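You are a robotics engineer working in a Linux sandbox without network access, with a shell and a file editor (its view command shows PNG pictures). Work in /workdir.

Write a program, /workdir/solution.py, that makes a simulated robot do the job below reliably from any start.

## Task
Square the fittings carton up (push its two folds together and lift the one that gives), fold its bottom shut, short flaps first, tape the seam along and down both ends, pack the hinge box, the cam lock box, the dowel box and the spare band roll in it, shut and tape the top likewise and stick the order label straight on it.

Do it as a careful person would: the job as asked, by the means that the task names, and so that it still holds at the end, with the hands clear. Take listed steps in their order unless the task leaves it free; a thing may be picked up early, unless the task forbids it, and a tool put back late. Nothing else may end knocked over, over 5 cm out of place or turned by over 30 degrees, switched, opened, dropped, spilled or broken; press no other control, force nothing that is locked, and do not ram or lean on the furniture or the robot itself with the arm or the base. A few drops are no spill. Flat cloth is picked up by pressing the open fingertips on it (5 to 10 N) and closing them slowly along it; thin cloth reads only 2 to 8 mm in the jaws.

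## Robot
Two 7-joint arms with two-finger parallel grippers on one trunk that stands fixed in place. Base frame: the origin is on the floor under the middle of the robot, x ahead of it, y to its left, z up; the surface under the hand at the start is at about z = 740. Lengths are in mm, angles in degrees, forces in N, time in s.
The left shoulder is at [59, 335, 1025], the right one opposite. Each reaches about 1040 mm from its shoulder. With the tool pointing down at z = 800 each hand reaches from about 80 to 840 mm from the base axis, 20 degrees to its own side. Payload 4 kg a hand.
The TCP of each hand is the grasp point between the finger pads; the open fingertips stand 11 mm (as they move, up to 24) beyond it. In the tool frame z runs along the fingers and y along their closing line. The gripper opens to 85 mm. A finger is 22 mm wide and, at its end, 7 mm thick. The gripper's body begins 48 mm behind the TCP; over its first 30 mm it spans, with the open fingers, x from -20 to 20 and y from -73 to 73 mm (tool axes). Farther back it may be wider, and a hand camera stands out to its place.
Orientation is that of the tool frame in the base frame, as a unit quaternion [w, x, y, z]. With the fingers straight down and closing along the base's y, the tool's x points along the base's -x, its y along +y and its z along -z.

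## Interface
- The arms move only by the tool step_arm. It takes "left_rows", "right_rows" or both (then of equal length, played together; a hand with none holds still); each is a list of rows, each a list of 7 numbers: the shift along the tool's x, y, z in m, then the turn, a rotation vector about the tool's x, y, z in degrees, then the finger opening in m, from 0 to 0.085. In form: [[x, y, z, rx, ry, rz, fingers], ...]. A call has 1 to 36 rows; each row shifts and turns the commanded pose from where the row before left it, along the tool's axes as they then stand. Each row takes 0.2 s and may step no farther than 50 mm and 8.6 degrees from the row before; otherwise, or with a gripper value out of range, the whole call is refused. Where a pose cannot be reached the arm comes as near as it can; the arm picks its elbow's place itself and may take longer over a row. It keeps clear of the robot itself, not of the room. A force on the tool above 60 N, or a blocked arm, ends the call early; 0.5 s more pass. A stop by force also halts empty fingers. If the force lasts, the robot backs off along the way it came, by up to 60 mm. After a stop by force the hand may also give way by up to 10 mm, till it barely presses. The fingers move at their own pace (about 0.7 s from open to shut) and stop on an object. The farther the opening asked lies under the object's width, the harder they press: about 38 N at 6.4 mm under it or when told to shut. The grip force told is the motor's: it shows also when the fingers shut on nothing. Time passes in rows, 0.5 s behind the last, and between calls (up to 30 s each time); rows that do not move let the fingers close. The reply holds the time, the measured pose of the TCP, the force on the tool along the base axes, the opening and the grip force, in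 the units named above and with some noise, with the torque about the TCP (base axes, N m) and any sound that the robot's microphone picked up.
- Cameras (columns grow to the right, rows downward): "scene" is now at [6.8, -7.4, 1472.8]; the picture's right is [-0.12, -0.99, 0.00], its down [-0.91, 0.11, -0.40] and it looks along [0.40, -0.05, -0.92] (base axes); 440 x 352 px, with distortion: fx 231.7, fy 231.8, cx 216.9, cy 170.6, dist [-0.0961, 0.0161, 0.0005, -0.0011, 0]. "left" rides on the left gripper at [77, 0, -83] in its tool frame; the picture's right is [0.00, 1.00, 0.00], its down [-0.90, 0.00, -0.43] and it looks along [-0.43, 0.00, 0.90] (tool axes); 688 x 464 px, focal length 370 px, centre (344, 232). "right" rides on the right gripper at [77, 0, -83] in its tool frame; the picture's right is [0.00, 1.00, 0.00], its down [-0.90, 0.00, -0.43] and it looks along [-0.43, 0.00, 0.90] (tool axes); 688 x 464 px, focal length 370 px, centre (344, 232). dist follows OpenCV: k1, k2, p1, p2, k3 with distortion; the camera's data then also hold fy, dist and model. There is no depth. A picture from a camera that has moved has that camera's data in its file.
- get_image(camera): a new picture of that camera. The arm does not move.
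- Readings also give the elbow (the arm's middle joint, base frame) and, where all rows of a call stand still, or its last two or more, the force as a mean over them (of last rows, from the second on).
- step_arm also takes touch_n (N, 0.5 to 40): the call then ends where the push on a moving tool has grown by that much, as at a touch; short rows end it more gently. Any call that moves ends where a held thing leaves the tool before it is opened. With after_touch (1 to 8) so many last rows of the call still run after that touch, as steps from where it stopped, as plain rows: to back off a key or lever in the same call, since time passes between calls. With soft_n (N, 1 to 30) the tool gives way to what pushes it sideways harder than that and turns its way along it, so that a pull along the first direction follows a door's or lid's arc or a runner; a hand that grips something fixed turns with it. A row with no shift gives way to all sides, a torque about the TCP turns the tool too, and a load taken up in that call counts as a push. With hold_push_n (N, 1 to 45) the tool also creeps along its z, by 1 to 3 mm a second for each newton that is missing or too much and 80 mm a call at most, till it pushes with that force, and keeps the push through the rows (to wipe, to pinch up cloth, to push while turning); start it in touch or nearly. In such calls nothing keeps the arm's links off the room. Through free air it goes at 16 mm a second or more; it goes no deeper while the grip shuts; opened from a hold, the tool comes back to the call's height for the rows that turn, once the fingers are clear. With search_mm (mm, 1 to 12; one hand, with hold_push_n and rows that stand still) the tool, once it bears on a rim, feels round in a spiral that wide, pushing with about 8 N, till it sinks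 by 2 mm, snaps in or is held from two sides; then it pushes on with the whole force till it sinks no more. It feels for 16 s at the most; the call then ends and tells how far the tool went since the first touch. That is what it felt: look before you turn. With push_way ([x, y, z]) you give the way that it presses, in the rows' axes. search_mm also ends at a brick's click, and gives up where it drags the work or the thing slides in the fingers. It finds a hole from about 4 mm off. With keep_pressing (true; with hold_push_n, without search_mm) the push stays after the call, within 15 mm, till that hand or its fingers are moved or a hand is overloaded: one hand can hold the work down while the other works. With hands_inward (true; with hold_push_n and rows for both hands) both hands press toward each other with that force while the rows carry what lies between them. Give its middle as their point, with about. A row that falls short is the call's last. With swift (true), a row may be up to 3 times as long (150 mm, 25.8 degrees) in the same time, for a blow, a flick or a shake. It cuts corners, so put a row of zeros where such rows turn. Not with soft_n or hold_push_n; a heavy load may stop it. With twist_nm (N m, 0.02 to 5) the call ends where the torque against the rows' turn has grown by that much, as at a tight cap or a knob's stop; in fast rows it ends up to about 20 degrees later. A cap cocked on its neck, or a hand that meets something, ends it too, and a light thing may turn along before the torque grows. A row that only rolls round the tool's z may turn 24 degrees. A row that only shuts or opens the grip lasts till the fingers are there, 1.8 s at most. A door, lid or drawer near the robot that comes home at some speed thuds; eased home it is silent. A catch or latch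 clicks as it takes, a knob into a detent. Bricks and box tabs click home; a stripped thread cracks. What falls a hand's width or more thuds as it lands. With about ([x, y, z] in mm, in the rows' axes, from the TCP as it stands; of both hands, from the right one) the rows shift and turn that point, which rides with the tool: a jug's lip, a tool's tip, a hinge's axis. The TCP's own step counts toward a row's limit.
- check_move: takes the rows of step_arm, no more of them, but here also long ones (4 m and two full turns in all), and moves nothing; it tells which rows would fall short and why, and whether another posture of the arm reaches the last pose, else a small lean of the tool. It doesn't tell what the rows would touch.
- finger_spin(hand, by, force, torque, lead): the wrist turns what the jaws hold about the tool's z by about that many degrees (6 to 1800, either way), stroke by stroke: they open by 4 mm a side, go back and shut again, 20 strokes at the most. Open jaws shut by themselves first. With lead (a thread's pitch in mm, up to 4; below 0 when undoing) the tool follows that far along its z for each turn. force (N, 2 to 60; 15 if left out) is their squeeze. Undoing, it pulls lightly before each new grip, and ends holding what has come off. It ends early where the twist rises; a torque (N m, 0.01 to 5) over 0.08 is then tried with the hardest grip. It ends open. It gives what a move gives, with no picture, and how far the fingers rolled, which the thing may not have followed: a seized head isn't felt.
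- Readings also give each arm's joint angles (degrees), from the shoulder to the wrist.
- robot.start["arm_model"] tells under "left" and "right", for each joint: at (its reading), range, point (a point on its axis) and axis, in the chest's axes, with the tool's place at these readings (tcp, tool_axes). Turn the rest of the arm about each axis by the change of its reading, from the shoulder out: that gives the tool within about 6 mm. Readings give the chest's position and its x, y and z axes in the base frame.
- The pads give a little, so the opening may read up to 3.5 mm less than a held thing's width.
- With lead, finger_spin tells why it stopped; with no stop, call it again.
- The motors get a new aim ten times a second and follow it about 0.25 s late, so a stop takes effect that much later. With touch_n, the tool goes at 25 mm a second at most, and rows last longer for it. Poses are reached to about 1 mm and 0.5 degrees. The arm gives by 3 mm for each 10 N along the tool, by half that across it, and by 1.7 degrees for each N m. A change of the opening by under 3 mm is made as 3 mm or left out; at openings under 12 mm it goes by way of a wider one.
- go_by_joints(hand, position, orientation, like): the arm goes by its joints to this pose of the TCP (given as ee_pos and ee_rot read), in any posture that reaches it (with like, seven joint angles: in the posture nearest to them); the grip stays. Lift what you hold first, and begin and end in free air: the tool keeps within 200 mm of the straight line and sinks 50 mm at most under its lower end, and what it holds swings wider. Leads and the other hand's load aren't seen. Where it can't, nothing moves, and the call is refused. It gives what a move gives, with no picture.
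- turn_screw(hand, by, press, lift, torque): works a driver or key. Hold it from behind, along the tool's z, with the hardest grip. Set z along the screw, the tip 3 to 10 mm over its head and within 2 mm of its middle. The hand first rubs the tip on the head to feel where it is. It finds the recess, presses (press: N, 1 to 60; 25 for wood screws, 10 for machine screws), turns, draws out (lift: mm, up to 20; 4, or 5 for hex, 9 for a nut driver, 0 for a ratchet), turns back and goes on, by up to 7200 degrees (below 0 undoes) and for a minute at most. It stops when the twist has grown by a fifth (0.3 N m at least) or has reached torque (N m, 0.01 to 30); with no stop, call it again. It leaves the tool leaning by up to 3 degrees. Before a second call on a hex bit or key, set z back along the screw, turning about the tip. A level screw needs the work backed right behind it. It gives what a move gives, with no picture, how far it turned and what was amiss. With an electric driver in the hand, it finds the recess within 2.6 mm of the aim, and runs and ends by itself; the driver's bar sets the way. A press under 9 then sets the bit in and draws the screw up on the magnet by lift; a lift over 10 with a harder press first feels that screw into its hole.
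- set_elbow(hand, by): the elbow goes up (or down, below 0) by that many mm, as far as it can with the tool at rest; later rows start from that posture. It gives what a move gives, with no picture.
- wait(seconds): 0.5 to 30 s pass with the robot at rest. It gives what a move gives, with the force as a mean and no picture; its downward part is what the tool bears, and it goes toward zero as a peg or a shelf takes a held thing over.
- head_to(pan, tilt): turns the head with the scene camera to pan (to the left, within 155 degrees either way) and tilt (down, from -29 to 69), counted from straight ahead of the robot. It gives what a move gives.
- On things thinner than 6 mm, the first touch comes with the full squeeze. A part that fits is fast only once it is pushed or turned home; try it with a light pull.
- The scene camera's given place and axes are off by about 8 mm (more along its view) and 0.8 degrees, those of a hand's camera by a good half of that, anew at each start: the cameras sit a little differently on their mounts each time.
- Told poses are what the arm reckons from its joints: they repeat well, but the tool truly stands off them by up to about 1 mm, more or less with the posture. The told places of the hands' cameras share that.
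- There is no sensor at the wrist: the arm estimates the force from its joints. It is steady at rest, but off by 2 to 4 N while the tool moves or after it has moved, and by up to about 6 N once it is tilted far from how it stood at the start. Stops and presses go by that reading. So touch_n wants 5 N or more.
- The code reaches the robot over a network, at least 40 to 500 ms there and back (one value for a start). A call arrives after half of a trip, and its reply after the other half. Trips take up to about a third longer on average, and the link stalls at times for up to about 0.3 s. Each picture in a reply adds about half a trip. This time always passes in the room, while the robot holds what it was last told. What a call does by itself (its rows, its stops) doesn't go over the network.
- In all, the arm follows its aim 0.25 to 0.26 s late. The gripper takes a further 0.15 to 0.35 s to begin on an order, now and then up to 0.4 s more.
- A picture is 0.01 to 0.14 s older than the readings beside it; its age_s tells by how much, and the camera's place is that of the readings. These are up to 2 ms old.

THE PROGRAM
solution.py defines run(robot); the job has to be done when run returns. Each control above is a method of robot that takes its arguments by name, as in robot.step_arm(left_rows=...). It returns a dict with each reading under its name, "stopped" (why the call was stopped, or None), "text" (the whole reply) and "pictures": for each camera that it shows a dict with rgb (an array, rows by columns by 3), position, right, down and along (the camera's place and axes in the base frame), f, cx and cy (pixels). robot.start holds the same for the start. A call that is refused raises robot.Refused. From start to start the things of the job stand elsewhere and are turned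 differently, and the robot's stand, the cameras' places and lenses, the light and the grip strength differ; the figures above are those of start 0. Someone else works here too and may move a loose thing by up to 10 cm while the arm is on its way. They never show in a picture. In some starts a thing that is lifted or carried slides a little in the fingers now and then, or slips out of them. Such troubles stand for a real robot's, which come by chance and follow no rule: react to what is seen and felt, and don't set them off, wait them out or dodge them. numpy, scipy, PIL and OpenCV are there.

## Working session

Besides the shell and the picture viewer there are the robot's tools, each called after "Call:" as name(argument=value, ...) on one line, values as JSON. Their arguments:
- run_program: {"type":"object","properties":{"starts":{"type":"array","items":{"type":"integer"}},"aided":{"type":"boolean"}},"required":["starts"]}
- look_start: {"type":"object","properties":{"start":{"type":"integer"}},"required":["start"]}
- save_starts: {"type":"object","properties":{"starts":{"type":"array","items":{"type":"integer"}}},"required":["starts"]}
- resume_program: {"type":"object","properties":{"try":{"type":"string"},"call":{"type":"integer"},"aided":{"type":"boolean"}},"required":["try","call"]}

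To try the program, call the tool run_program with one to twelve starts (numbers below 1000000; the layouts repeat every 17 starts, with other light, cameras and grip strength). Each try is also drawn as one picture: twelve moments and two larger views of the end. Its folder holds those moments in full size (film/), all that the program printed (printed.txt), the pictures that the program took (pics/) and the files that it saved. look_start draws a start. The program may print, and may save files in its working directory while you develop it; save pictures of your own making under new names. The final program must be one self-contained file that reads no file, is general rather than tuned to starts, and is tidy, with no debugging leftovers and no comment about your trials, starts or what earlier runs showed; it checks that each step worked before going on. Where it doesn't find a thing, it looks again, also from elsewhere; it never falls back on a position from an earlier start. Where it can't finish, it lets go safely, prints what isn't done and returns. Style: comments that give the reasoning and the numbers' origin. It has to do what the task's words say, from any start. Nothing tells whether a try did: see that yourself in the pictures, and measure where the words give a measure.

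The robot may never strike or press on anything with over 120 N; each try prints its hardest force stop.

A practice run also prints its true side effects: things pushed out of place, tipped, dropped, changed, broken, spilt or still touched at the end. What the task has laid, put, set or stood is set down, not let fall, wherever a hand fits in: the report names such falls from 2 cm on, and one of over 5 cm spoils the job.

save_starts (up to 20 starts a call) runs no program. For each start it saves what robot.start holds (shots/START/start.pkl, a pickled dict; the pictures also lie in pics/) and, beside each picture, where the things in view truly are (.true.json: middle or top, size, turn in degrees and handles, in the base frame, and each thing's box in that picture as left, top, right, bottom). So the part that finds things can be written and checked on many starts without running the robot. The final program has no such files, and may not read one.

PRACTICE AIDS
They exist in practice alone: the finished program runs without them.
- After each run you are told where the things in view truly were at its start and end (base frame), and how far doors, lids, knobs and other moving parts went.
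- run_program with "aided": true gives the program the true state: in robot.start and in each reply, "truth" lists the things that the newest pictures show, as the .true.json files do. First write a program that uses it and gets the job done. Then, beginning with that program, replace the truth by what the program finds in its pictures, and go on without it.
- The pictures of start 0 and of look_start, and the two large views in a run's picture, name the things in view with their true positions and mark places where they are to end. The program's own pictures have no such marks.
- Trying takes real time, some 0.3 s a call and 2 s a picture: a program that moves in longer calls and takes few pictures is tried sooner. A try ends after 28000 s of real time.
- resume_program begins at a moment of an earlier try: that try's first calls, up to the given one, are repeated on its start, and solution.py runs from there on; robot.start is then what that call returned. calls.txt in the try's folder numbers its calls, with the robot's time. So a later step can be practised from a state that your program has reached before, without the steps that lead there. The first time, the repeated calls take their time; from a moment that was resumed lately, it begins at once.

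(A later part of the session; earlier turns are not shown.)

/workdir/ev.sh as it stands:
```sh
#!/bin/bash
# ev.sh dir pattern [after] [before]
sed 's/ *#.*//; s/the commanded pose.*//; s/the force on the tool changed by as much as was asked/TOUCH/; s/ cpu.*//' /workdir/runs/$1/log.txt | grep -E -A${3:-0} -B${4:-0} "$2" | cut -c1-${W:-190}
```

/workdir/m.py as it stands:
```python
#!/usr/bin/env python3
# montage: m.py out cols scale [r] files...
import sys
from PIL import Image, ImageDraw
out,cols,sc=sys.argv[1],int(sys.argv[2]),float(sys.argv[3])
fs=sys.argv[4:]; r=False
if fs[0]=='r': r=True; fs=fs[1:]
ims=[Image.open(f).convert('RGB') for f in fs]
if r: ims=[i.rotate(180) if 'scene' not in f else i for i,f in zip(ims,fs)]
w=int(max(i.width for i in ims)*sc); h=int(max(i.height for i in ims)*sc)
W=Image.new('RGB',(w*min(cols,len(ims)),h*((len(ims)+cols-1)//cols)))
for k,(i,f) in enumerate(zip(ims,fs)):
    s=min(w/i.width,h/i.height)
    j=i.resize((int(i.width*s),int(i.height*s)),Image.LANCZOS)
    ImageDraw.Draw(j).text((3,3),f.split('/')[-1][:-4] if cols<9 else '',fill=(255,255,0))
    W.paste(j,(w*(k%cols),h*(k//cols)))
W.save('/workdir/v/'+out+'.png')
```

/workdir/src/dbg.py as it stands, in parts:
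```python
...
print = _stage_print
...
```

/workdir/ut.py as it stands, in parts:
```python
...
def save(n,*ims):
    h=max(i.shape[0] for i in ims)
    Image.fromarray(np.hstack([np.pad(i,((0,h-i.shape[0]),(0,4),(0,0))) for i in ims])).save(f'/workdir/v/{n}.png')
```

```bash
cd /workdir && ls runs/050_start12 | grep fit | head -8; grep -h "fit slide" runs/047_start*/log.txt | awk '{print $(NF-1), $NF}' | tr '\n' ';' | cut -c1-700; echo; for s in 0 1 3 6 2 12 15 16; do echo -n "$s: "; grep -h "fit slide" runs/050_start$s/log.txt | head -6 | awk '{print $(NF-1), $NF}' | tr '\n' ';'; echo; done; for s in 0 3 6 2 15 16; do W=170 ./ev.sh 050_start$s "did not get where" 0 2 | head -3; done
```

```text
o018_fit.jpg
o172_fit.jpg
o178_fit.jpg
o220_fit.jpg
o284_fit.jpg
o289_fit.jpg
o334_fit.jpg
o358_fit.jpg
47.2 123;47.6 124;36.3 124;42.3 123;45.2 124;38.2 123;44.8 125;44.8 125;11.2 134;44.9 118;44.9 118;43.7 119;96.7 121;96.7 121;96.7 121;37.5 120;40.0 120;43.1 123;62.9 116;62.9 116;62.9 116;42.2 116;39.7 116;36.2 116;39.1 115;42.7 117;31.6 117;79.6 54;79.6 54;79.6 54;71.2 125;71.2 125;72.0 125;38.5 122;34.4 122;32.0 122;43.1 123;44.7 123;39.0 123;56.2 121;56.2 121;55.4 121;43.1 123;42.3 123;38.2 123;49.6 123;49.6 123;48.8 123;76.4 55;76.4 55;81.8 55;47.0 117;46.2 117;47.0 117;53.0 117;54.7 117;50.4 117;33.1 118;47.5 118;29.7 118;50.4 117;49.6 117;51.3 117;45.8 118;46.6 118;34.7 118;28.2 117;46.6 116;23.7 118;85.5 55;85.5 55;45.5 55;24.8 121;40.0 120;43.4 122;43.3 120;43.3 120;42.5 120;20.8 12

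0: 54.5 123;51.6 122;27.6 123;54.0 124;57.3 124;39.8 123;
1: 57.6 118;68.0 122;2.0 147;50.8 118;48.3 118;48.7 117;
3: 55.2 116;56.0 116;55.3 123;53.4 118;64.4 118;58.1 117;
6: 53.3 122;77.2 123;50.4 121;62.8 121;
2: 83.8 117;58.1 117;60.7 117;88.1 118;62.2 119;70.0 120;
12: 45.8 118;40.3 119;2.6 152;28.2 117;38.7 119;1.3 153;
15: 37.4 123;22.3 121;29.3 123;38.7 124;23.0 122;25.8 124;
16: 34.7 118;41.5 118;30.8 117;42.4 118;45.8 118;47.8 115;
708 tape_seam:1363  r[242 209 928] e[-17 -1 13] F[-20 -2 14] g27/38 | 520,277,790 y-2 t90 W 90 90 89 B . 89 90 . T 90 90 90 90
709 tape_seam:1366  r[269 206 966] e[-26 -1 22] F[-29 -4 30] g27/38 | 520,277,790 y-2 t90 W 90 90 89 B . 89 90 . T 90 90 90 90
!! Trying to tape the top: the right hand did not get where it was sent.
345 tape_seam:1366  r[324 207 1033] e[-17 4 16] F[-18 0 24] g28/28 | 558,80,864 y-9 t90 W 89 . 90 B 90 . 90 90 T 0 . 0 .
346 tape_seam:1366  r[333 204 1044] e[-18 4 20] F[-21 0 29] g28/28 | 558,80,864 y-9 t90 W 89 . 90 B 90 . 90 90 T 0 . 0 .
!! Trying to tape the bottom: the right hand did not get where it was sent.
192 tape_seam:1363  r[347 236 1000] e[-15 5 12] F[-19 7 16] g28/31 | 577,63,864 y-21 t90 W 88 88 91 B 90 90 90 90 T 0 . . .
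193 tape_seam:1366  r[376 223 1036] e[-19 6 21] F[-21 9 29] g28/30 | 584,61,864 y-19 t90 W 89 89 91 B 90 90 90 90 T 0 . . .
!! Trying to tape the bottom: the right hand did not get where it was sent.
180 tape_seam:1363  r[366 220 1002] e[-19 6 13] F[-19 8 23] g29/42 | 622,82,864 y-12 t90 W 89 89 90 B 90 90 90 90 T 0 . . .
181 tape_seam:1366  r[398 213 1039] e[-22 8 22] F[-23 8 33] g29/43 | 630,81,864 y-11 t90 W 89 89 90 B 90 90 90 90 T 0 . . .
!! Trying to tape the bottom: the right hand did not get where it was sent.
226 tape_seam:1363  r[370 214 1003] e[-16 5 14] F[-18 4 19] g27/43 | 611,63,864 y-16 t90 W 89 89 90 B 90 90 90 90 T 0 . . .
227 tape_seam:1366  r[400 203 1038] e[-20 5 23] F[-21 7 31] g27/43 | 619,61,864 y-15 t90 W 89 89 90 B 90 90 90 90 T 0 . . .
!! Trying to tape the bottom: the right hand did not get where it was sent.
183 tape_seam:1363  r[327 212 1001] e[-15 4 13] F[-18 2 16] g28/33 | 558,43,864 y-20 t90 W 89 89 91 B 90 90 90 90 T 0 . . .
184 tape_seam:1366  r[354 198 1038] e[-20 5 22] F[-22 3 29] g28/34 | 564,42,864 y-19 t90 W 89 89 90 B 90 90 90 90 T 0 . . .
!! Trying to tape the bottom: the right hand did not get where it was sent.
```

```bash
cd /workdir && W=400 ./ev.sh 050_start2 "== 4" 48 | sed 's/| [^ ]* y[-0-9]* t[0-9]* W.* T [^ ]* [^ ]* [^ ]* [^ ]*/|/' | head -50 | tail -36; W=400 ./ev.sh 050_start15 "== 4" 48 | sed 's/| [^ ]* y[-0-9]* t[0-9]* W.* T [^ ]* [^ ]* [^ ]* [^ ]*/|/' | head -50 | tail -34
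```

```text
  true gun: dx 0.5 z at centre 0.0 turn 0.1
152 take_gun:1289  r[608 -170 807] e[-1 1 -0] F[0 2 -4] g22/43 |
153 take_gun:1290  r[609 -171 1077] e[0 -0 -0] F[0 1 -4] g22/43 |
154 settle:393 J r[609 -170 1076] e[-0 -0 -0] F[0 2 -4] g22/43 |
155 tape_seam:1343  r[808 104 1132] e[1 -1 -1] F[0 9 2] g22/43 |
  fit slide [-0 0 0] 0.0 [-0.6  0.   1.6] 58.1 117
  -> gun_slide [-0.6  0.  -0.3]
  true gun: dx 0.4 z at centre -0.7 turn 0.4
158 tape_seam:1346  r[792 109 1064] e[-0 1 1] F[-0 6 2] g22/43 |
159 roll:1323  r[750 118 1067] e[3 -2 1] F[5 6 1] g22/43 |  rip
160 tape_end:1336  r[749 119 1091] e[2 -1 1] F[5 4 0] g22/43 |  rip, rip
161 roll:1323  r[747 120 1107] e[-0 1 6] F[2 6 8] g22/42 |  rip
162 roll:1323  r[690 135 1106] e[-0 1 5] F[0 6 8] g22/43 |  rip, rip
163 tape_seam:1353  l[546 180 972] e[0 0 0] F[-3 -1 -3] g56/0 | STOP stopped in row 3 (left hand): the held thing left the tool; 
164 tape_seam:1353  l[546 180 973] e[-1 0 -0] F[-3 -1 -3] g56/0 r[691 135 1106] e[-0 1 5] F[-1 7 10] g22/44 |
165 tape_seam:1354  l[572 277 974] e[0 0 1] F[-1 -1 -0] g56/0 |
166 tape_seam:1355  l[643 238 969] e[-0 0 0] F[-2 -3 2] g60/0 |
167 tape_seam:1356  l[639 223 945] e[-0 -0 0] F[-1 -4 0] g60/0 |
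168 tape_seam:1357  l[641 222 934] e[1 -2 10] F[2 -4 17] g63/0 |
169 roll:1323  r[690 134 1106] e[0 0 0] F[-1 7 7] g22/43 | STOP stopped in row 1 (left hand): the held thing left the tool; 
170 roll:1323  l[640 223 934] e[0 -1 10] F[-3 -3 18] g60/3 r[561 168 1104] e[-0 0 6] F[3 6 12] g22/43 |  rip, rip, rip, rip
171 roll:1323  l[640 223 934] e[0 -1 10] F[-3 -3 18] g60/4 r[531 176 1099] e[-0 0 4] F[0 6 12] g22/43 |
172 roll:1323  r[407 208 1056] e[-0 0 1] F[1 6 11] g22/42 |  rip, rip, rip, rip
173 tape_seam:1360  r[344 225 992] e[-4 2 1] F[-4 8 10] g22/42 |
174 roll:1323  r[337 227 968] e[-9 3 6] F[-11 8 15] g22/43 |
175 tape_end:1336  r[333 228 931] e[-9 4 6] F[-13 11 16] g27/43 |
176 roll:1323  r[340 225 963] e[-4 1 -0] F[-5 8 6] g24/43 |
177 tape_end:1336  r[335 228 931] e[-10 4 6] F[-14 11 16] g27/43 |
178 roll:1323  r[342 225 963] e[-4 1 -0] F[-3 8 5] g24/43 |
179 tape_end:1336  r[337 227 932] e[-10 4 7] F[-12 9 16] g27/43 |
180 tape_seam:1363  r[366 220 1002] e[-19 6 13] F[-19 8 23] g29/42 |
181 tape_seam:1366  r[398 213 1039] e[-22 8 22] F[-23 8 33] g29/43 |
!! Trying to tape the bottom: the right hand did not get where it was sent.
182 let_go:1900  l[650 246 1075] e[1 -1 -10] F[-2 -2 1] g63/0 |
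183 let_go:1900  r[430 207 1158] e[32 -6 -22] F[-0 6 1] g22/43 |  snap
!! Trying to tape the bottom: the right hand did not get where it was sent.
200 tape_seam:1343  r[796 67 1132] e[2 -1 -2] F[1 -0 -3] g22/43 |
  fit slide [-0 0 0] 0.0 [3.8 0.  4.3] 22.3 121
  -> gun_slide [0. 0. 0.]
  true gun: dx -0.2 z at centre 0.7 turn 0.3
203 tape_seam:1346  r[779 73 1064] e[-1 0 1] F[2 1 -3] g22/43 |
204 roll:1323  r[740 85 1067] e[4 -3 1] F[7 -2 -2] g22/43 |  rip
205 tape_end:1336  r[740 85 1092] e[3 -3 2] F[6 -1 -4] g22/43 |  rip, rip
206 roll:1323  r[737 88 1107] e[-0 -0 5] F[3 -0 2] g22/42 |  rip
207 roll:1323  r[682 107 1106] e[-1 0 6] F[3 -0 4] g22/43 |  rip, rip
208 tape_seam:1353  l[541 165 973] e[0 0 0] F[0 -1 1] g55/0 | STOP stopped in row 3 (left hand): the held thing left the tool; 
209 tape_seam:1353  l[541 164 973] e[-0 -0 0] F[-0 -1 1] g55/0 r[682 107 1106] e[-1 0 6] F[1 2 6] g22/43 |
210 tape_seam:1354  l[574 259 973] e[-0 0 -0] F[1 -0 1] g55/0 |
211 tape_seam:1355  l[642 215 970] e[-0 0 0] F[2 1 1] g60/0 |
212 tape_seam:1356  l[637 200 945] e[-0 0 0] F[1 1 2] g60/0 |
213 tape_seam:1357  l[637 200 934] e[0 -1 10] F[-0 2 17] g61/3 |
214 roll:1323  r[548 152 1104] e[-0 -1 6] F[5 0 7] g22/43 |  rip, rip, rip, rip
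215 roll:1323  r[527 161 1100] e[0 -0 4] F[2 -0 7] g22/43 |
216 roll:1323  r[406 202 1058] e[0 -0 1] F[3 1 5] g22/43 |  rip, rip, rip
217 tape_seam:1360  r[343 224 994] e[-5 1 1] F[-4 2 6] g22/43 |  rip
218 roll:1323  r[336 227 969] e[-9 3 5] F[-8 4 10] g22/43 |
219 tape_end:1336  r[334 228 932] e[-8 3 5] F[-10 5 11] g27/43 |
220 roll:1323  r[340 225 964] e[-3 0 -0] F[-2 2 3] g24/43 |
221 roll:1323  r[341 225 965] e[-5 1 1] F[-4 1 4] g24/44 |
222 tape_end:1336  r[337 226 933] e[-9 3 6] F[-11 4 9] g27/43 |
223 roll:1323  r[344 223 965] e[-4 1 0] F[-1 3 3] g24/43 |
224 roll:1323  r[344 224 965] e[-5 1 0] F[-2 2 3] g24/43 |
225 tape_end:1336  r[340 224 934] e[-9 2 7] F[-12 3 9] g26/43 |
226 tape_seam:1363  r[370 214 1003] e[-16 5 14] F[-18 4 19] g27/43 |
227 tape_seam:1366  r[400 203 1038] e[-20 5 23] F[-21 7 31] g27/43 |
!! Trying to tape the bottom: the right hand did not get where it was sent.
228 let_go:1900  l[634 220 1070] e[-0 -2 -8] F[3 0 1] g63/0 |
229 let_go:1900  r[434 197 1157] e[33 -6 -23] F[1 -0 -4] g22/43 |  snap
!! Trying to tape the bottom: the right hand did not get where it was sent.
--
```

```bash
cd /workdir && ./m.py a 2 1 runs/050_start12/o172_fit.jpg runs/050_start15/$(ls runs/050_start15 | grep fit | sed -n 2p)
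```

```text
(no output)
```

View /workdir/v/a.png

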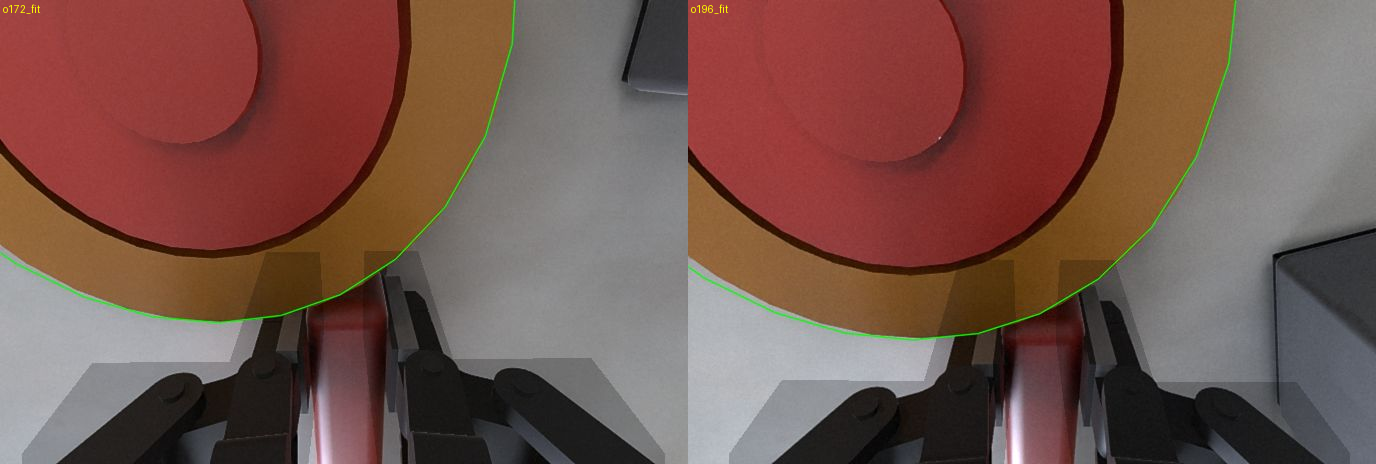

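```bash
cd /workdir && cat > sh.sh <<'E'
#!/bin/bash
# like ev.sh but without the flap angles
W=600 ./ev.sh "$@" | sed -E 's/ W [^ ]* [^ ]* [^ ]* B [^ ]* [^ ]* [^ ]* [^ ]* T [^ ]* [^ ]* [^ ]* [^ ]*//' | cut -c1-${W:-200}
E
chmod +x sh.sh; ./sh.sh 050_start0 "not in the fingers" 14 9 | head -26; echo; ./sh.sh 050_start15 "not in the fingers" 14 9 | head -24 | tail -22
```

```text
40 set_aside:1475  l[361 356 972] e[-1 -0 -0] F[2 0 -1] g62/0 | 473,12,742 y-90 t0
41 clear:1771  r[500 -411 1080] e[-0 -0 -0] F[-1 -2 0] g85/0 | 473,12,742 y-90 t0
42 take_good:1438  l[653 151 969] e[-1 -1 1] F[-0 1 1] g85/0 | 473,12,742 y-90 t0
  see spare  True l sh [94] [651 152 740] y-20.3   moved [-3 0] -2 err [-2 0] 86.7
44 take_good:1438  l[650 152 824] e[-0 0 1] F[0 1 2] g81/0 | 473,12,742 y-90 t0
  see spare  True l sh [59 56 17 16 17 18 15] [650 152 740] y-22.1   moved [-1 -0] -2 err [-3 -0] 84.9
46 take_good:1440  l[651 151 773] e[0 -1 5] F[-0 0 7] g82/2 | 473,12,742 y-90 t0
47 take_good:1442  l[650 152 769] e[-0 0 1] F[1 0 0] g51/0 | 473,12,742 y-90 t0
48 take_good:1443  | 473,12,742 y-90 t0
!! Trying to square the carton up: the spare band roll is not in the fingers.
49 let_go:1900  l[639 155 1088] e[1 -1 0] F[1 -0 -1] g51/0 | 473,12,742 y-90 t0
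50 let_go:1900  r[488 -410 1113] e[-0 1 -1] F[0 0 0] g85/0 | 473,12,742 y-90 t0
51 let_go:1901  l[500 307 1081] e[0 -2 1] F[1 -1 -1] g51/0 | 473,12,742 y-90 t0
52 let_go:1904  r[500 -411 1079] e[0 0 -1] F[0 -2 -2] g85/0 | 473,12,742 y-90 t0
53 find:911  l[478 252 1083] e[-0 0 0] F[2 0 1] g85/0 r[478 -455 1083] e[-0 1 -0] F[1 -1 -1] g85/0 | 473,12,742 y-90 t0
  see carton True l+r+s sh [97 97 21 21 4 11 14 16 11 10] [473 -63 740] y-89.5 form 0  moved [0 0] -0 err [42 -74] 0.5
  see tape g True l+r+s sh [65 35 10 63 12] [463 -327 740] y0.5   moved [0 -0] -0 err [0 -0] 0.5
  see hinge  True l+r+s sh [75] [522 175 740] y-174.2   moved [-0 0] -0 err [-0 -0] -0.2
  see cam lo True l+r+s sh [94] [487 298 740] y-154.6   moved [-0 0] -0 err [-2 0] 0.4
  see dowel  False l+r+s sh [47 47 30 33 23 40 40 27 17 43] [362 356 740] y0.0   moved [0 0] 0 err [-1 0] 0.0
  see spare  True l+r+s sh [0 76 33 67 56 33 0] [644 75 740] y-2.9   moved [-7 -77] 17 err [-1 -1] -64.9
  see order  True l+r+s sh [99] [491 -500 815] y-347.2   moved [0 -0] 0 err [-0 -1] -0.2
57 find:911  l[449 53 1083] e[0 1 -0] F[1 0 -0] g85/0 r[448 -257 1084] e[-0 -1 1] F[1 -1 -1] g85/0 | 473,12,742 y-90 t0
  see dowel  True l+r+s sh [69 51 38 43 28 27 61 15 32 69] [361 351 740] y-0.2   moved [-1 -5] -0 err [-2 -5] -0.2

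26 take_good:1438  l[526 335 967] e[-0 -1 -0] F[1 -2 2] g85/0 | 528,55,742 y-87 t0
27 take_good:1438  l[526 337 968] e[1 -0 0] F[0 -2 2] g85/0 | 528,55,742 y-87 t0
  see spare  True l sh [64 68 34 18 29 18 16] [525 337 740] y-5.6   moved [0 -0] 4 err [-2 1] -3.6
29 take_good:1438  l[524 337 823] e[-1 0 -0] F[1 0 2] g81/0 | 528,55,742 y-87 t0
30 take_good:1440  l[524 337 768] e[-1 0 -0] F[1 -0 2] g81/0 | 528,55,742 y-87 t0
31 take_good:1442  l[524 337 768] e[-1 0 -0] F[1 -0 2] g51/0 | 528,55,742 y-87 t0
32 take_good:1443  | 528,55,742 y-87 t0
!! Trying to square the carton up: the spare band roll is not in the fingers.
33 let_go:1900  l[523 337 1095] e[-2 -0 0] F[0 -1 -1] g51/0 | 528,55,742 y-87 t0
34 let_go:1900  r[488 -408 1112] e[-0 -0 -1] F[-2 2 1] g85/0 | 528,55,742 y-87 t0
35 let_go:1901  l[499 312 1081] e[-1 0 1] F[1 -0 1] g51/0 | 528,55,742 y-87 t0
36 let_go:1904  r[500 -408 1080] e[0 -0 -0] F[0 -0 2] g85/0 | 528,55,742 y-87 t0
37 find:911  l[630 258 1083] e[0 -0 -0] F[-0 1 1] g85/0 r[630 -450 1082] e[0 -0 -1] F[-0 1 -0] g85/0 | 528,55,742 y-87 t0
  see carton True l+r+s sh [100 100 17 10 6 37 36 32 18 41] [531 -19 740] y-87.3 form 0  moved [0 0] -0 err [46 -72] -0.3
  see tape g True l+r+s sh [73] [615 -350 740] y1.4   moved [0 -0] 0 err [1 -0] 0.4
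  see hinge  True l+r+s sh [92] [787 189 740] y-177.5   moved [-0 -0] -0 err [-1 0] -0.5
  see cam lo True l+r+s sh [78] [636 234 740] y-61.0   moved [-0 -0] 0 err [-1 1] -0.0
  see dowel  True l+r+s sh [65 65 15 14 28 58 15 17 32 60] [768 92 740] y-173.9   moved [-0 -0] 0 err [-1 1] 0.1
  see spare  True l+r+s sh [0 97 62 63 30 50 0] [464 266 740] y-4.0   moved [-61 -70] 2 err [-1 0] 4.0
  see order  True l+r+s sh [85] [555 -515 815] y-341.3   moved [0 -0] 0 err [-0 -1] -0.3
== 0 square the carton up call 40
  -> work_spots [618 120 864] y-90 [618 140 864] y-20
```

```bash
cd /workdir && ./sh.sh 050_start16 "carton slipped" 12 24 | head -40
```

```text
397 carry:1142  l[602 235 869] e[0 -0 0] F[-2 -4 0] g60/0 r[597 -74 872] e[-0 -0 -0] F[1 -3 -1] g60/0 | 525,81,864 y-90 t90
398 carry:1143  l[601 261 1044] e[0 0 0] F[-3 -2 1] g60/0 r[599 -99 1047] e[-0 -0 -1] F[2 -3 -0] g60/0 | 525,81,864 y-90 t90
399 carry:1132  l[599 259 1048] e[-0 -0 -0] F[-2 -1 1] g60/0 r[599 -99 1048] e[-0 -0 -1] F[2 -4 -0] g60/0 | 525,81,864 y-90 t90
400 settle:393 J l[600 259 1048] e[0 0 0] F[-1 -2 0] g60/0 | 525,81,864 y-90 t90
401 settle:393 J r[600 -100 1048] e[0 -0 -1] F[1 -3 -1] g60/0 | 525,81,864 y-90 t90
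  see carton True l+r+s sh [65 64 64 16 24] [602 81 864] y-89.9 form 5 [0 90 90 90 90] moved [0 1] 0 err [0 -0] 0.1
405 carry:1134  l[593 235 874] e[0 -1 1] F[-2 -2 3] g60/0 r[594 -74 873] e[1 0 1] F[3 -3 -1] g60/0 | 525,81,864 y-90 t90
406 carry:1134  l[594 233 869] e[0 -1 0] F[-2 -4 4] g60/0 r[594 -71 868] e[1 1 0] F[2 -2 -1] g60/0 | 525,81,864 y-90 t90
  see carton True s sh [83] [605 80 864] y-90.2 form 5 [1 90 90 90 90] moved [3 -0] -0 err [3 -1] -0.2
408 carry:1138  l[596 214 869] e[2 9 0] F[-1 10 3] g61/1 r[597 -51 868] e[3 -8 0] F[2 -16 0] g61/2 | 528,82,864 y-90 t90
409 carry:1140  l[609 213 827] e[2 9 1] F[-5 14 3] g61/2 r[609 -52 827] e[3 -8 1] F[0 -14 3] g61/2 | 604,81,895 y-90 t180
410 carry:1142  l[608 232 826] e[1 -1 0] F[-4 -1 1] g60/0 r[606 -72 826] e[-0 1 0] F[1 -3 -0] g60/0 | 602,81,895 y-90 t180
411 carry:1143  l[599 259 1003] e[-0 -0 0] F[-1 -2 0] g60/0 r[599 -99 1003] e[-0 0 0] F[2 -3 0] g60/0 | 602,81,895 y-90 t180
== 6 stand it upright call 411
412 carry:1132  l[600 259 1003] e[-0 -1 0] F[-1 -2 0] g60/0 r[599 -99 1003] e[-0 0 -0] F[2 -3 0] g60/0 | 602,81,895 y-90 t180
  see carton True l+r+s sh [66 20 67 17 66] [602 79 818] y-89.5 form 6 [-0 3 -1 -1 2] moved [-0 -1] 0 
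416 carry:1134  l[575 234 833] e[1 -2 1] F[-1 -3 4] g60/0 r[576 -77 833] e[-0 1 1] F[3 -2 -2] g60/0 | 602,81,895 y-90 t180
417 carry:1134  l[575 231 824] e[1 -1 1] F[-1 -5 4] g60/0 r[577 -73 824] e[0 1 0] F[1 -2 -2] g60/0 | 602,81,895 y-90 t180
  see carton True s sh [81] [604 81 818] y-90.2 form 6 [-0 0 -0 -0 -0] moved [3 1] -1 
419 carry:1138  l[578 212 825] e[4 9 1] F[0 11 4] g61/2 r[579 -53 824] e[3 -8 1] F[1 -17 1] g62/3 | 605,81,895 y-90 t180
420 carry:1140  l[594 213 930] e[0 0 0] F[-2 -0 -0] g60/0 r[595 -54 929] e[0 0 0] F[1 -5 -1] g60/0 | 671,80,908 y-90 t106 STOP stopped in row 19 (right hand): the held thing left the tool; 
421 carry:1140  l[607 206 817] e[0 2 2] F[-3 4 4] g61/2 r[608 -47 817] e[1 -2 2] F[0 -8 3] g61/1 | 496,81,742 y-90 t0
422 carry:1142  l[606 232 814] e[-1 -1 -0] F[-2 -2 -1] g60/0 r[606 -73 814] e[-1 0 -1] F[-0 -2 -0] g60/0 | 495,81,742 y-90 t0
423 carry:1143  l[599 259 994] e[-0 -0 -0] F[-3 -4 1] g60/0 r[598 -99 994] e[-1 0 -0] F[1 -2 1] g60/0 | 495,81,742 y-90 t0
!! Trying to stand it upright: the carton slipped out of the hands.
424 let_go:1900  l[591 278 1088] e[-1 -1 0] F[-1 -3 1] g60/0 | 495,81,742 y-90 t0
425 let_go:1900  r[591 -118 1088] e[-0 -0 -0] F[2 -3 -1] g60/0 | 495,81,742 y-90 t0
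426 let_go:1901  l[500 361 1080] e[-0 -1 -0] F[2 -1 2] g60/0 | 495,81,742 y-90 t0
427 settle:393 J l[500 362 1080] e[0 0 -0] F[0 -3 1] g60/0 | 495,81,742 y-90 t0
428 settle:393 J r[592 -118 1088] e[1 -0 -0] F[2 -4 -0] g60/0 | 495,81,742 y-90 t0
429 let_go:1904  r[500 -358 1080] e[-0 0 -0] F[0 -2 -0] g60/0 | 495,81,742 y-90 t0
430 find:911  l[530 358 1084] e[-0 0 1] F[-0 -3 0] g85/0 r[531 -350 1084] e[0 -0 0] F[1 -2 1] g85/0 | 495,81,742 y-90 t0
  see carton True l+r+s sh [32 89 63 32 19 48 62 17 50 15] [494 80 818] y-270.4 form 6 [-0 0 3 -2 2] moved [-110 -1] -0 err [41 -1] -0.4
  see tape g True l+r+s sh [80] [497 -279 740] y-6.0   moved [0 -0] -0 err [1 0] 0.0
  see hinge  True l+r+s sh [87] [714 344 740] y-0.4   moved [-0 -0] 0 err [-0 0] -0.4
  see cam lo True l+r+s sh [71 71 14 71 16 12 31 17 46 42] [493 353 740] y-92.7   moved [-0 -0] 0 err [-1 -0] 0.3
  see dowel  True l+r+s sh [84] [401 310 740] y-25.9   moved [-0 -0] 0 err [-0 -1] 0.1
```

```bash
cd /workdir && grep -h "left the tool" runs/0{45,46,47,50}_start*/log.txt | awk '{print $2}' | sed 's/:.*//' | sort | uniq -c; ./sh.sh 050_start1 "^==|^!!" | cut -c1-120 | head -60 | paste - - | cut -c1-200; W=330 ./ev.sh 050_start1 "upper arm" 0 5 | head -8; grep "upper arm" -B4 runs/050_start1/log.txt | sed 's/.*#//' | head -5
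```

```text
     73 carry
      2 put_good
      1 roll
      2 set_aside
      3 take_good
    121 tape_seam
== 0 square the carton up call 0	--
== 1 stand it bottom up call 89	--
== 2 fold the short bottom flaps call 115	--
== 3 fold the long bottom flaps call 125	--
== 4 tape the bottom call 167	--
== 4 tape the bottom call 237	--
== 4 tape the bottom call 305	--
== 4 tape the bottom call 382	--
== 4 tape the bottom call 445	--
== 4 tape the bottom call 506	--
== 4 tape the bottom call 568	--
== 4 tape the bottom call 631	--
== 4 tape the bottom call 696	--
!! Trying to tape the bottom: the carton is not as expected.	--
== 5 turn it over call 709	--
!! Trying to turn it over: stopped in row 13 (right hand): the arm was blocked (upper arm on something outside); 	--
== 5 turn it over call 770	--
== 6 stand it upright call 888	--
== 7 pack it and fold the short top flaps call 901	--
== 8 fold the long top flaps call 1013	--
== 9 tape the top call 1054	--
== 9 tape the top call 1118	--
== 9 tape the top call 1181	--
== 9 tape the top call 1246	--
== 9 tape the top call 1313	--
== 9 tape the top call 1377	--
== 9 tape the top call 1441	--
== 9 tape the top call 1503	--
== 9 tape the top call 1563	--
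== 9 tape the top call 1628	--
747 tape_seam:1357  l[636 235 934] e[0 -1 10] F[-2 -0 16] g62/3 | 619,94,864 y-8 t90 W 90 90 89 B 90 . 90 90 T 0 . 1 .
748 roll:1323  r[554 171 1106] e[-1 0 2] F[-2 2 3] g22/21 | 619,94,864 y-8 t90 W 90 90 89 B 90 . 90 90 T 0 . 1 .  rip, rip
749 roll:1323  r[527 175 1102] e[-0 1 1] F[-2 -0 3] g22/21 | 619,94,864 y-8 t90 W 90 90 89 B 90 . 90 90 T 0 . 1 .  rip
750 roll:1323  r[395 191 1061] e[-2 1 0] F[-5 -0 2] g22/21 | 619,94,864 y-8 t90 W 90 90 89 B 90 . 90 90 T 0 . 1 .  rip, rip, rip
751 roll:1323  r[396 191 1061] e[-1 1 1] F[-6 0 3] g22/21 | 619,94,864 y-8 t90 W 90 90 89 B 90 . 90 90 T 0 . 1 .
752 tape_seam:1360  r[379 190 1046] e[0 0 0] F[-3 1 -3] g22/21 | 621,94,864 y-8 t90 W 90 90 89 B 90 . 90 90 T 0 . 1 . STOP stopped in row 13 (right hand): the arm was blocked (upper arm on something outside); 
!! Trying to turn it over: stopped in row 13 (right hand): the arm was blocked (upper arm on something outside); 
 t1796 [-7 102 -122 94 99 34 -155]
 t1798 [-7 102 -120 99 107 33 -160]
 t1806 [0 111 -119 122 142 48 -165]
 t1807 [0 111 -119 122 142 48 -165]
 t1811 [-0 110 -114 125 151 50 -166]
```

```bash
cd /workdir && grep -h "left the tool" runs/0{47,50}_start*/log.txt | grep carry | awk '{print $2}' | sort | uniq -c;  awk '$1>=709 && $1<=742' runs/050_start1/log.txt | grep -v "^ " | grep " r\[" | sed -E 's/ (l|r)\[.*#/ /' | cut -c1-120; echo; for s in 0 1 2 3 6 12 15 16; do echo -n "$s: "; grep -E "tape_seam:1346" runs/050_start$s/log.txt | sed 's/.*# t[0-9]* //' | head -3 | tr '\n' ' '; grep -E "tape_seam:1360" runs/050_start$s/log.txt | sed 's/.*# t[0-9]* //' | head -1; done
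```

```text
      1 carry:1079
     25 carry:1081
      4 carry:1140
     37 carry:1142
714 hold_shut:1272   t1718 [-23 38 -78 84 48 80 104] [13 41 -36 41 16 93 -125]
715 hold_shut:1272   t1720 [-24 43 -84 81 52 85 131] [18 45 -34 30 15 99 -134]
721 take_gun:1283   t1730 [-20 35 -63 84 31 80 -34]
723 take_gun:1283   t1733 [-15 46 -52 99 43 58 -44]
725 take_gun:1284   t1737 [-12 52 -47 102 49 49 -49]
726 take_gun:1285   t1739 [-12 52 -46 102 49 49 -49]
729 take_gun:1289   t1741 [-13 49 -49 101 46 53 -47]
730 take_gun:1290   t1744 [-18 32 -63 74 28 90 -31]
731 settle:393 J  t1747 [-21 52 -99 74 54 107 -51]
732 tape_seam:1343   t1753 [12 82 -106 3 22 69 -97]
735 tape_seam:1346   t1757 [11 94 -147 17 64 64 -104]
736 roll:1323   t1761 [4 100 -140 43 68 55 -113]
737 roll:1323   t1762 [4 100 -140 44 68 54 -114]
738 roll:1323   t1763 [4 101 -140 45 68 54 -114]
739 tape_end:1336   t1768 [4 98 -140 44 68 54 -116]
740 roll:1323   t1772 [5 97 -140 43 68 55 -124]
741 roll:1323   t1776 [-0 101 -134 62 73 48 -138]

0: [-5 97 -108 63 -148 -32 69] [-6 84 -83 61 -15 32 -83] [-4 82 -78 56 -21 37 -80] [23 64 -48 138 -151 76 118]
1: [-8 92 -105 57 -142 -31 60] [-1 85 -80 34 -12 48 -88] [-9 85 -84 57 -13 27 -85] [33 56 -37 130 -166 81 105]
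2: [-5 95 -112 47 -144 -39 69] [-8 84 -81 49 -13 34 -86] [-8 85 -83 48 -12 35 -86] [20 59 -43 128 -155 72 108]
3: [-16 88 -90 73 -2 18 -91] [-16 83 -85 73 -14 19 -84] [-16 85 -86 74 -13 18 -83] [22 74 -61 136 16 -82 -46]
6: [-21 84 -86 79 -21 8 -75] [24 74 -63 128 7 -84 -45]
12: [-17 85 -86 75 -13 18 -82] [-17 82 -82 75 -26 20 -73] [-17 85 -86 74 -12 19 -83] [22 77 -65 138 13 -84 -41]
15: [-15 84 -84 62 -15 25 -83] [-14 85 -85 61 -12 25 -85] [12 76 -66 129 14 -71 -43]
16: [-24 84 -87 83 -23 8 -73] [-24 86 -88 84 -13 6 -82] [-16 84 -83 62 -14 30 -84] [24 77 -66 134 7 -90 -40]
```

```bash
cd /workdir && ./sh.sh 050_start1 "order label is not" 0 14 | head -34 | cut -c1-180; ./sh.sh 050_start1 "left hand did not" 0 4 | head -12;
```

```text
2026 find:911  l[552 250 1086] e[-0 -0 2] F[-0 2 1] g85/0 r[553 -58 1083] e[0 0 -0] F[-1 -1 -0] g85/0 | 641,247,790 y-9 t90
  see order  False l+r+s sh [2 40 2 5 0] [490 -318 815] y-24.6   moved [0 0] 0 err [-146 -533] -16.6
2030 find:911  l[723 360 1082] e[0 -0 -1] F[0 1 0] g85/0 r[722 -168 1083] e[-0 -0 -0] F[-2 0 0] g85/0 | 641,247,790 y-9 t90
  see order  False l+r+s sh [3 37 27 23 16] [490 -318 815] y-24.6   moved [0 0] 0 err [-146 -533] -16.6
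2034 find:911  l[443 361 1084] e[0 1 0] F[-1 -1 0] g85/0 r[442 -168 1083] e[-1 0 -1] F[0 1 -0] g85/0 | 641,247,790 y-9 t90
2035 settle:393 J r[442 -168 1083] e[-0 -0 0] F[-1 -1 -1] g85/0 | 641,247,790 y-9 t90
  see order  False l+r+s sh [1 9 38 1 9] [490 -318 815] y-24.6   moved [0 0] 0 err [-146 -533] -16.6
== 10 stick the label on call 2038
  -> label_spot [629 171 790] y-9
2039 settle:391  r[442 -168 1150] e[0 -0 -0] F[-2 2 -0] g85/0 | 641,247,790 y-9 t90
2040 settle:393 J r[442 -168 1150] e[0 0 0] F[-1 0 -1] g85/0 | 641,247,790 y-9 t90
2041 settle:398  r[442 -168 1083] e[-0 0 -0] F[-1 2 1] g85/0 | 641,247,790 y-9 t90
2042 take_label:1562  l[449 -234 970] e[-1 0 -3] F[-2 1 -1] g26/0 r[470 -340 1109] e[-0 0 0] F[-1 1 1] g85/0 | 641,247,790 y-9 t90
  see order  False r sh [0 9 7 14 20] [490 -318 815] y-24.6   moved [0 0] 0 err [-146 -533] -16.6
!! Trying to stick the label on: the order label is not as expected.
--
  see carton True l+r+s sh [76] [629 170 790] y-8.8 form 10 [-0 90 90 90 90] moved [0 -1] 0 
  see tape g True l+r+s sh [72 71 23 11 9] [477 -200 740] y-349.9   moved [1 1] 0 err [2 2] 0.1
  see order  False l+r+s sh [4 46 8 13 4] [490 -318 815] y-24.6   moved [0 0] 0 err [-146 -533] -16.6
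2053 find:911  l[553 250 1084] e[0 0 1] F[-1 3 1] g85/0 r[553 -58 1083] e[0 0 -0] F[0 -0 1] g85/0 | 641,247,790 y-9 t90
  see order  False l+r+s sh [5 20 0 0 12] [490 -318 815] y-24.6   moved [0 0] 0 err [-146 -533] -16.6
2057 find:911  l[723 360 1083] e[0 -0 -0] F[-0 0 2] g85/0 r[722 -168 1084] e[-0 0 1] F[-3 1 -0] g85/0 | 641,247,790 y-9 t90
  see order  False l+r+s sh [0 34 23 20 18] [490 -318 815] y-24.6   moved [0 0] 0 err [-146 -533] -16.6
2061 find:911  l[442 360 1083] e[-0 0 -0] F[-3 1 1] g85/0 r[443 -168 1082] e[0 0 -1] F[0 2 1] g85/0 | 641,247,790 y-9 t90
  see order  False l+r+s sh [2 39 9 14 9] [490 -318 815] y-24.6   moved [0 0] 0 err [-146 -533] -16.6
== 10 stick the label on call 2064
  -> label_spot [629 170 790] y-9
2065 take_label:1562  l[449 -234 974] e[-0 -0 2] F[-3 -0 -2] g26/0 r[470 -341 1108] e[-1 -1 -1] F[-1 3 -1] g85/0 | 641,247,790 y-9 t90
2066 settle:393 J r[471 -340 1109] e[-0 0 -0] F[-2 2 1] g85/0 | 641,247,790 y-9 t90
  see order  False r sh [0 11 11 11 49] [490 -318 815] y-24.6   moved [0 0] 0 err [-146 -533] -16.6
!! Trying to stick the label on: the order label is not as expected.
--
2072 find:911  l[583 450 1082] e[1 -0 -1] F[-1 2 -0] g85/0 r[583 -258 1083] e[1 0 -0] F[-2 1 0] g85/0 | 641,247,790 y-9 t90
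  see carton True l+r+s sh [73] [629 170 790] y-8.8 form 10 [-0 90 90 90 90] moved [0 0] -0 
  see order  True r sh [0 9 41 9 51] [521 -326 815] y-114.8   moved [31 -8] 90 err [-115 -541] 73.2
2113 settle:393 J l[451 -234 971] e[0 0 0] F[-1 1 -3] g26/0 | 641,247,790 y-9 t90
2114 take_label:1562  l[442 -184 957] e[1 1 0] F[-1 -1 0] g26/0 r[498 -348 1108] e[-1 -0 -1] F[-1 0 -0] g85/0 | 641,247,790 y-9 t90
2115 take_label:1562  l[441 -185 957] e[-55 30 -7] F[-3 0 0] g26/0 r[499 -348 1108] e[-3 0 -1] F[-2 1 -1] g85/0 | 641,247,790 y-9 t90
!! Trying to stick the label on: the left hand did not get where it was sent.
2116 let_go:1900  l[445 -180 962] e[40 -46 -96] F[-3 -1 -3] g26/0 | 641,247,790 y-9 t90
!! Trying to stick the label on: the left hand did not get where it was sent.
2117 let_go:1900  l[445 -180 962] e[36 -51 -96] F[-3 -1 -2] g26/0 | 641,247,790 y-9 t90
!! Clearing the hands: the left hand did not get where it was sent.
```

```bash
cd /workdir && W=330 ./ev.sh 050_start1 "stick the label on: the right hand" 3 16 | sed -E 's/\| .*//' | head -24; grep -B3 "stick the label on: the right hand" runs/050_start1/log.txt | sed 's/.*#//'; grep -E "^(2113|2114|2115|2116) " runs/050_start1/log.txt | sed 's/.*#//'; grep -E "^ *2115" runs/050_start1/calls.txt | cut -c1-600
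```

```text
1996 stick_label:1601  l[596 250 888] e[-1 1 0] F[-0 1 -1] g0/14 
  fit slide [-0 0 0] 0.0 [-1.4 -0.9  3.9] 84.6 52
1998 stick_label:1607  l[595 249 855] e[-1 1 3] F[-2 4 5] g0/13 
1999 settle:393 J r[606 108 1056] e[1 -0 0] F[-1 -0 0] g85/0 
2000 stick_label:1608  r[643 183 971] e[-3 -4 0] F[0 2 1] g0/16 
2001 settle:391  r[551 117 1084] e[-5 -4 -0] F[-2 3 2] g0/16 
2002 settle:393 J r[556 121 1084] e[-0 0 -0] F[-1 2 0] g0/17 
2003 settle:398  r[639 182 978] e[-7 -5 7] F[0 2 2] g0/16 
2004 stick_label:1609  r[646 187 881] e[-0 -0 0] F[-1 2 1] g0/16 
2005 stick_label:1610  r[646 188 863] e[-0 1 8] F[-0 2 12] g0/17 
2006 stick_label:1612  l[596 248 861] e[0 0 2] F[-2 1 2] g16/0 
2007 stick_label:1613  l[567 284 867] e[-1 1 1] F[0 1 -2] g16/0 
2008 stick_label:1614  l[529 329 997] e[-1 1 0] F[-0 2 -4] g16/0 
2009 stick_label:1616  r[627 194 874] e[-0 -0 -1] F[-2 2 3] g0/16 
2010 stick_label:1616  r[629 214 874] e[-1 1 -0] F[-0 1 0] g0/16 
2011 stick_label:1616  r[649 216 874] e[44 -13 -1] F[-1 1 1] g0/17 
!! Trying to stick the label on: the right hand did not get where it was sent.
2012 let_go:1895  r[649 216 874] e[0 0 -0] F[-1 1 1] g12/0 
2013 let_go:1900  l[508 356 1066] e[-0 0 -0] F[1 1 -1] g16/0 
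2014 let_go:1900  r[577 149 1048] e[1 -0 -0] F[-0 2 -1] g12/0 
 t4899 [25 78 -83 31 -111 -79 116]
 t4907 [34 87 -141 23 -53 -93 120]
 t4908 [39 81 -141 3 -52 -86 129]
!! Trying to stick the label on: the right hand did not get where it was sent.
 t5160 [12 50 -52 110 -3 -25 134]
 t5170 [32 82 -27 2 -30 118 -134] [-71 33 -104 97 42 70 -36]
 t5171 [32 82 -29 2 -29 118 -134] [-71 33 -103 96 42 70 -36]
 t5173 [32 82 -30 1 -27 119 -135]
2115 5171.6 s step_arm
```

```bash
cd /workdir && ./sh.sh 050_start6 "SLIPPED" 12 4 | head -20 | cut -c1-220; ./sh.sh 050_start3 "SLIPPED" 0 3 | tail -5 | cut -c1-220;  ls runs/050_start6 | grep -E "tap_NO" | head -5; ls runs/050_start6/film
```

```text
  -> gun_slide [-0.  0.  1.]
  true gun: dx -0.9 z at centre 0.3 turn 0.2
262 take_gun:1289  r[573 -195 807] e[-0 -0 0] F[-0 2 -4] g22/31 | 552,70,864 y-25 t90
263 take_gun:1290  r[573 -194 1077] e[-0 0 0] F[-1 2 -4] g22/31 | 552,70,864 y-25 t90
264 tape_seam:1343 SLIPPED stopped in row 5 (right hand): the held thing left the tool; 
!! Trying to turn it over: the tape gun slipped out of the fingers.
265 let_go:1895  r[608 -148 1088] e[-0 0 0] F[-2 1 -0] g12/0 | 553,72,864 y-24 t90
266 let_go:1900  l[506 175 1094] e[0 1 -0] F[1 0 0] g56/0 | 553,72,864 y-24 t90
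267 let_go:1900  r[605 -157 1121] e[0 -0 -0] F[-1 2 -0] g12/0 | 553,72,864 y-24 t90
268 let_go:1901  l[501 387 1078] e[1 1 -2] F[1 -0 1] g56/0 | 553,72,864 y-24 t90
269 settle:393 J l[500 387 1080] e[0 1 0] F[0 0 1] g56/0 | 553,72,864 y-24 t90
270 let_go:1904  r[500 -334 1079] e[0 -0 -1] F[0 3 0] g12/0 | 553,72,864 y-24 t90
271 settle:393 J r[500 -334 1080] e[0 -0 0] F[0 2 -1] g12/0 | 553,72,864 y-24 t90
272 find:911  l[634 405 1082] e[0 -1 -1] F[-0 0 1] g85/0 r[634 -302 1083] e[-0 0 -0] F[-1 3 -0] g85/0 | 553,72,864 y-24 t90
  see carton True l+r+s sh [72 15 9 16 7 13 18 17 48 30] [586 141 864] y-23.2 form 5 [-0 90 90 90 90] moved [1 -0] 1 err [2 -1] 0.8
  see tape g False l+r+s sh [0 45 34 35 38] [574 -194 740] y5.4   moved [0 0] 0 
  see hinge  True l+r+s sh [69 62 10 3 18 62 5 13 16 18] [735 572 740] y-28.3   moved [0 -1] 0 err [2 -1] -0.3
--
467 take_good:1440  l[514 408 768] e[-1 -0 0] F[-1 0 2] g81/0 | 710,141,790 y-91 t90
468 take_good:1442  l[514 409 768] e[-1 -0 0] F[-1 0 1] g57/18 | 710,141,790 y-91 t90
--
920 tape_seam:1366  r[367 196 935] e[1 -0 10] F[-1 -1 14] g40/27 | 560,233,790 y-15 t90
921 tape_seam:1366  r[378 192 941] e[0 -0 12] F[-2 -0 16] g42/28 | 560,233,790 y-15 t90  rip
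922 tape_seam:1366  r[389 190 945] e[0 -0 13] F[-2 -1 17] g44/27 | 560,233,790 y-15 t90
923 tape_seam:1369 SLIPPED stopped in row 3 (right hand): the held thing left the tool; 
o275_tap_NO.jpg
o279_tap_NO.jpg
o283_tap_NO.jpg
o287_tap_NO.jpg
o304_tap_NO.jpg
00_0s.png
01_479s.png
02_720s.png
03_947s.png
04_1182s.png
05_1412s.png
06_1466s.png
07_1539s.png
08_1593s.png
09_1668s.png
10_1711s.png
11_1759s.png
```

```bash
cd /workdir && python3 -c "
from PIL import Image
a=Image.open('runs/050_start6/o275_tap_NO.jpg'); print(a.size); a.save('v/a.png')"; grep -E "^(264|265|272) " runs/050_start6/log.txt | sed 's/.*#//'; ls runs/050_start6/pics | sed -n 1,3p
```

```text
(1956, 464)
264 tape_seam:1343 SLIPPED stopped in row 5 (right hand): the held thing left the tool; the commanded pose is now the measured one
 t679 [-12 38 -51 60 18 80 -46]
 t701 [-53 36 -70 79 32 61 -15] [-42 33 -69 82 35 59 -30]
000_left.json
000_left.png
000_right.json
```

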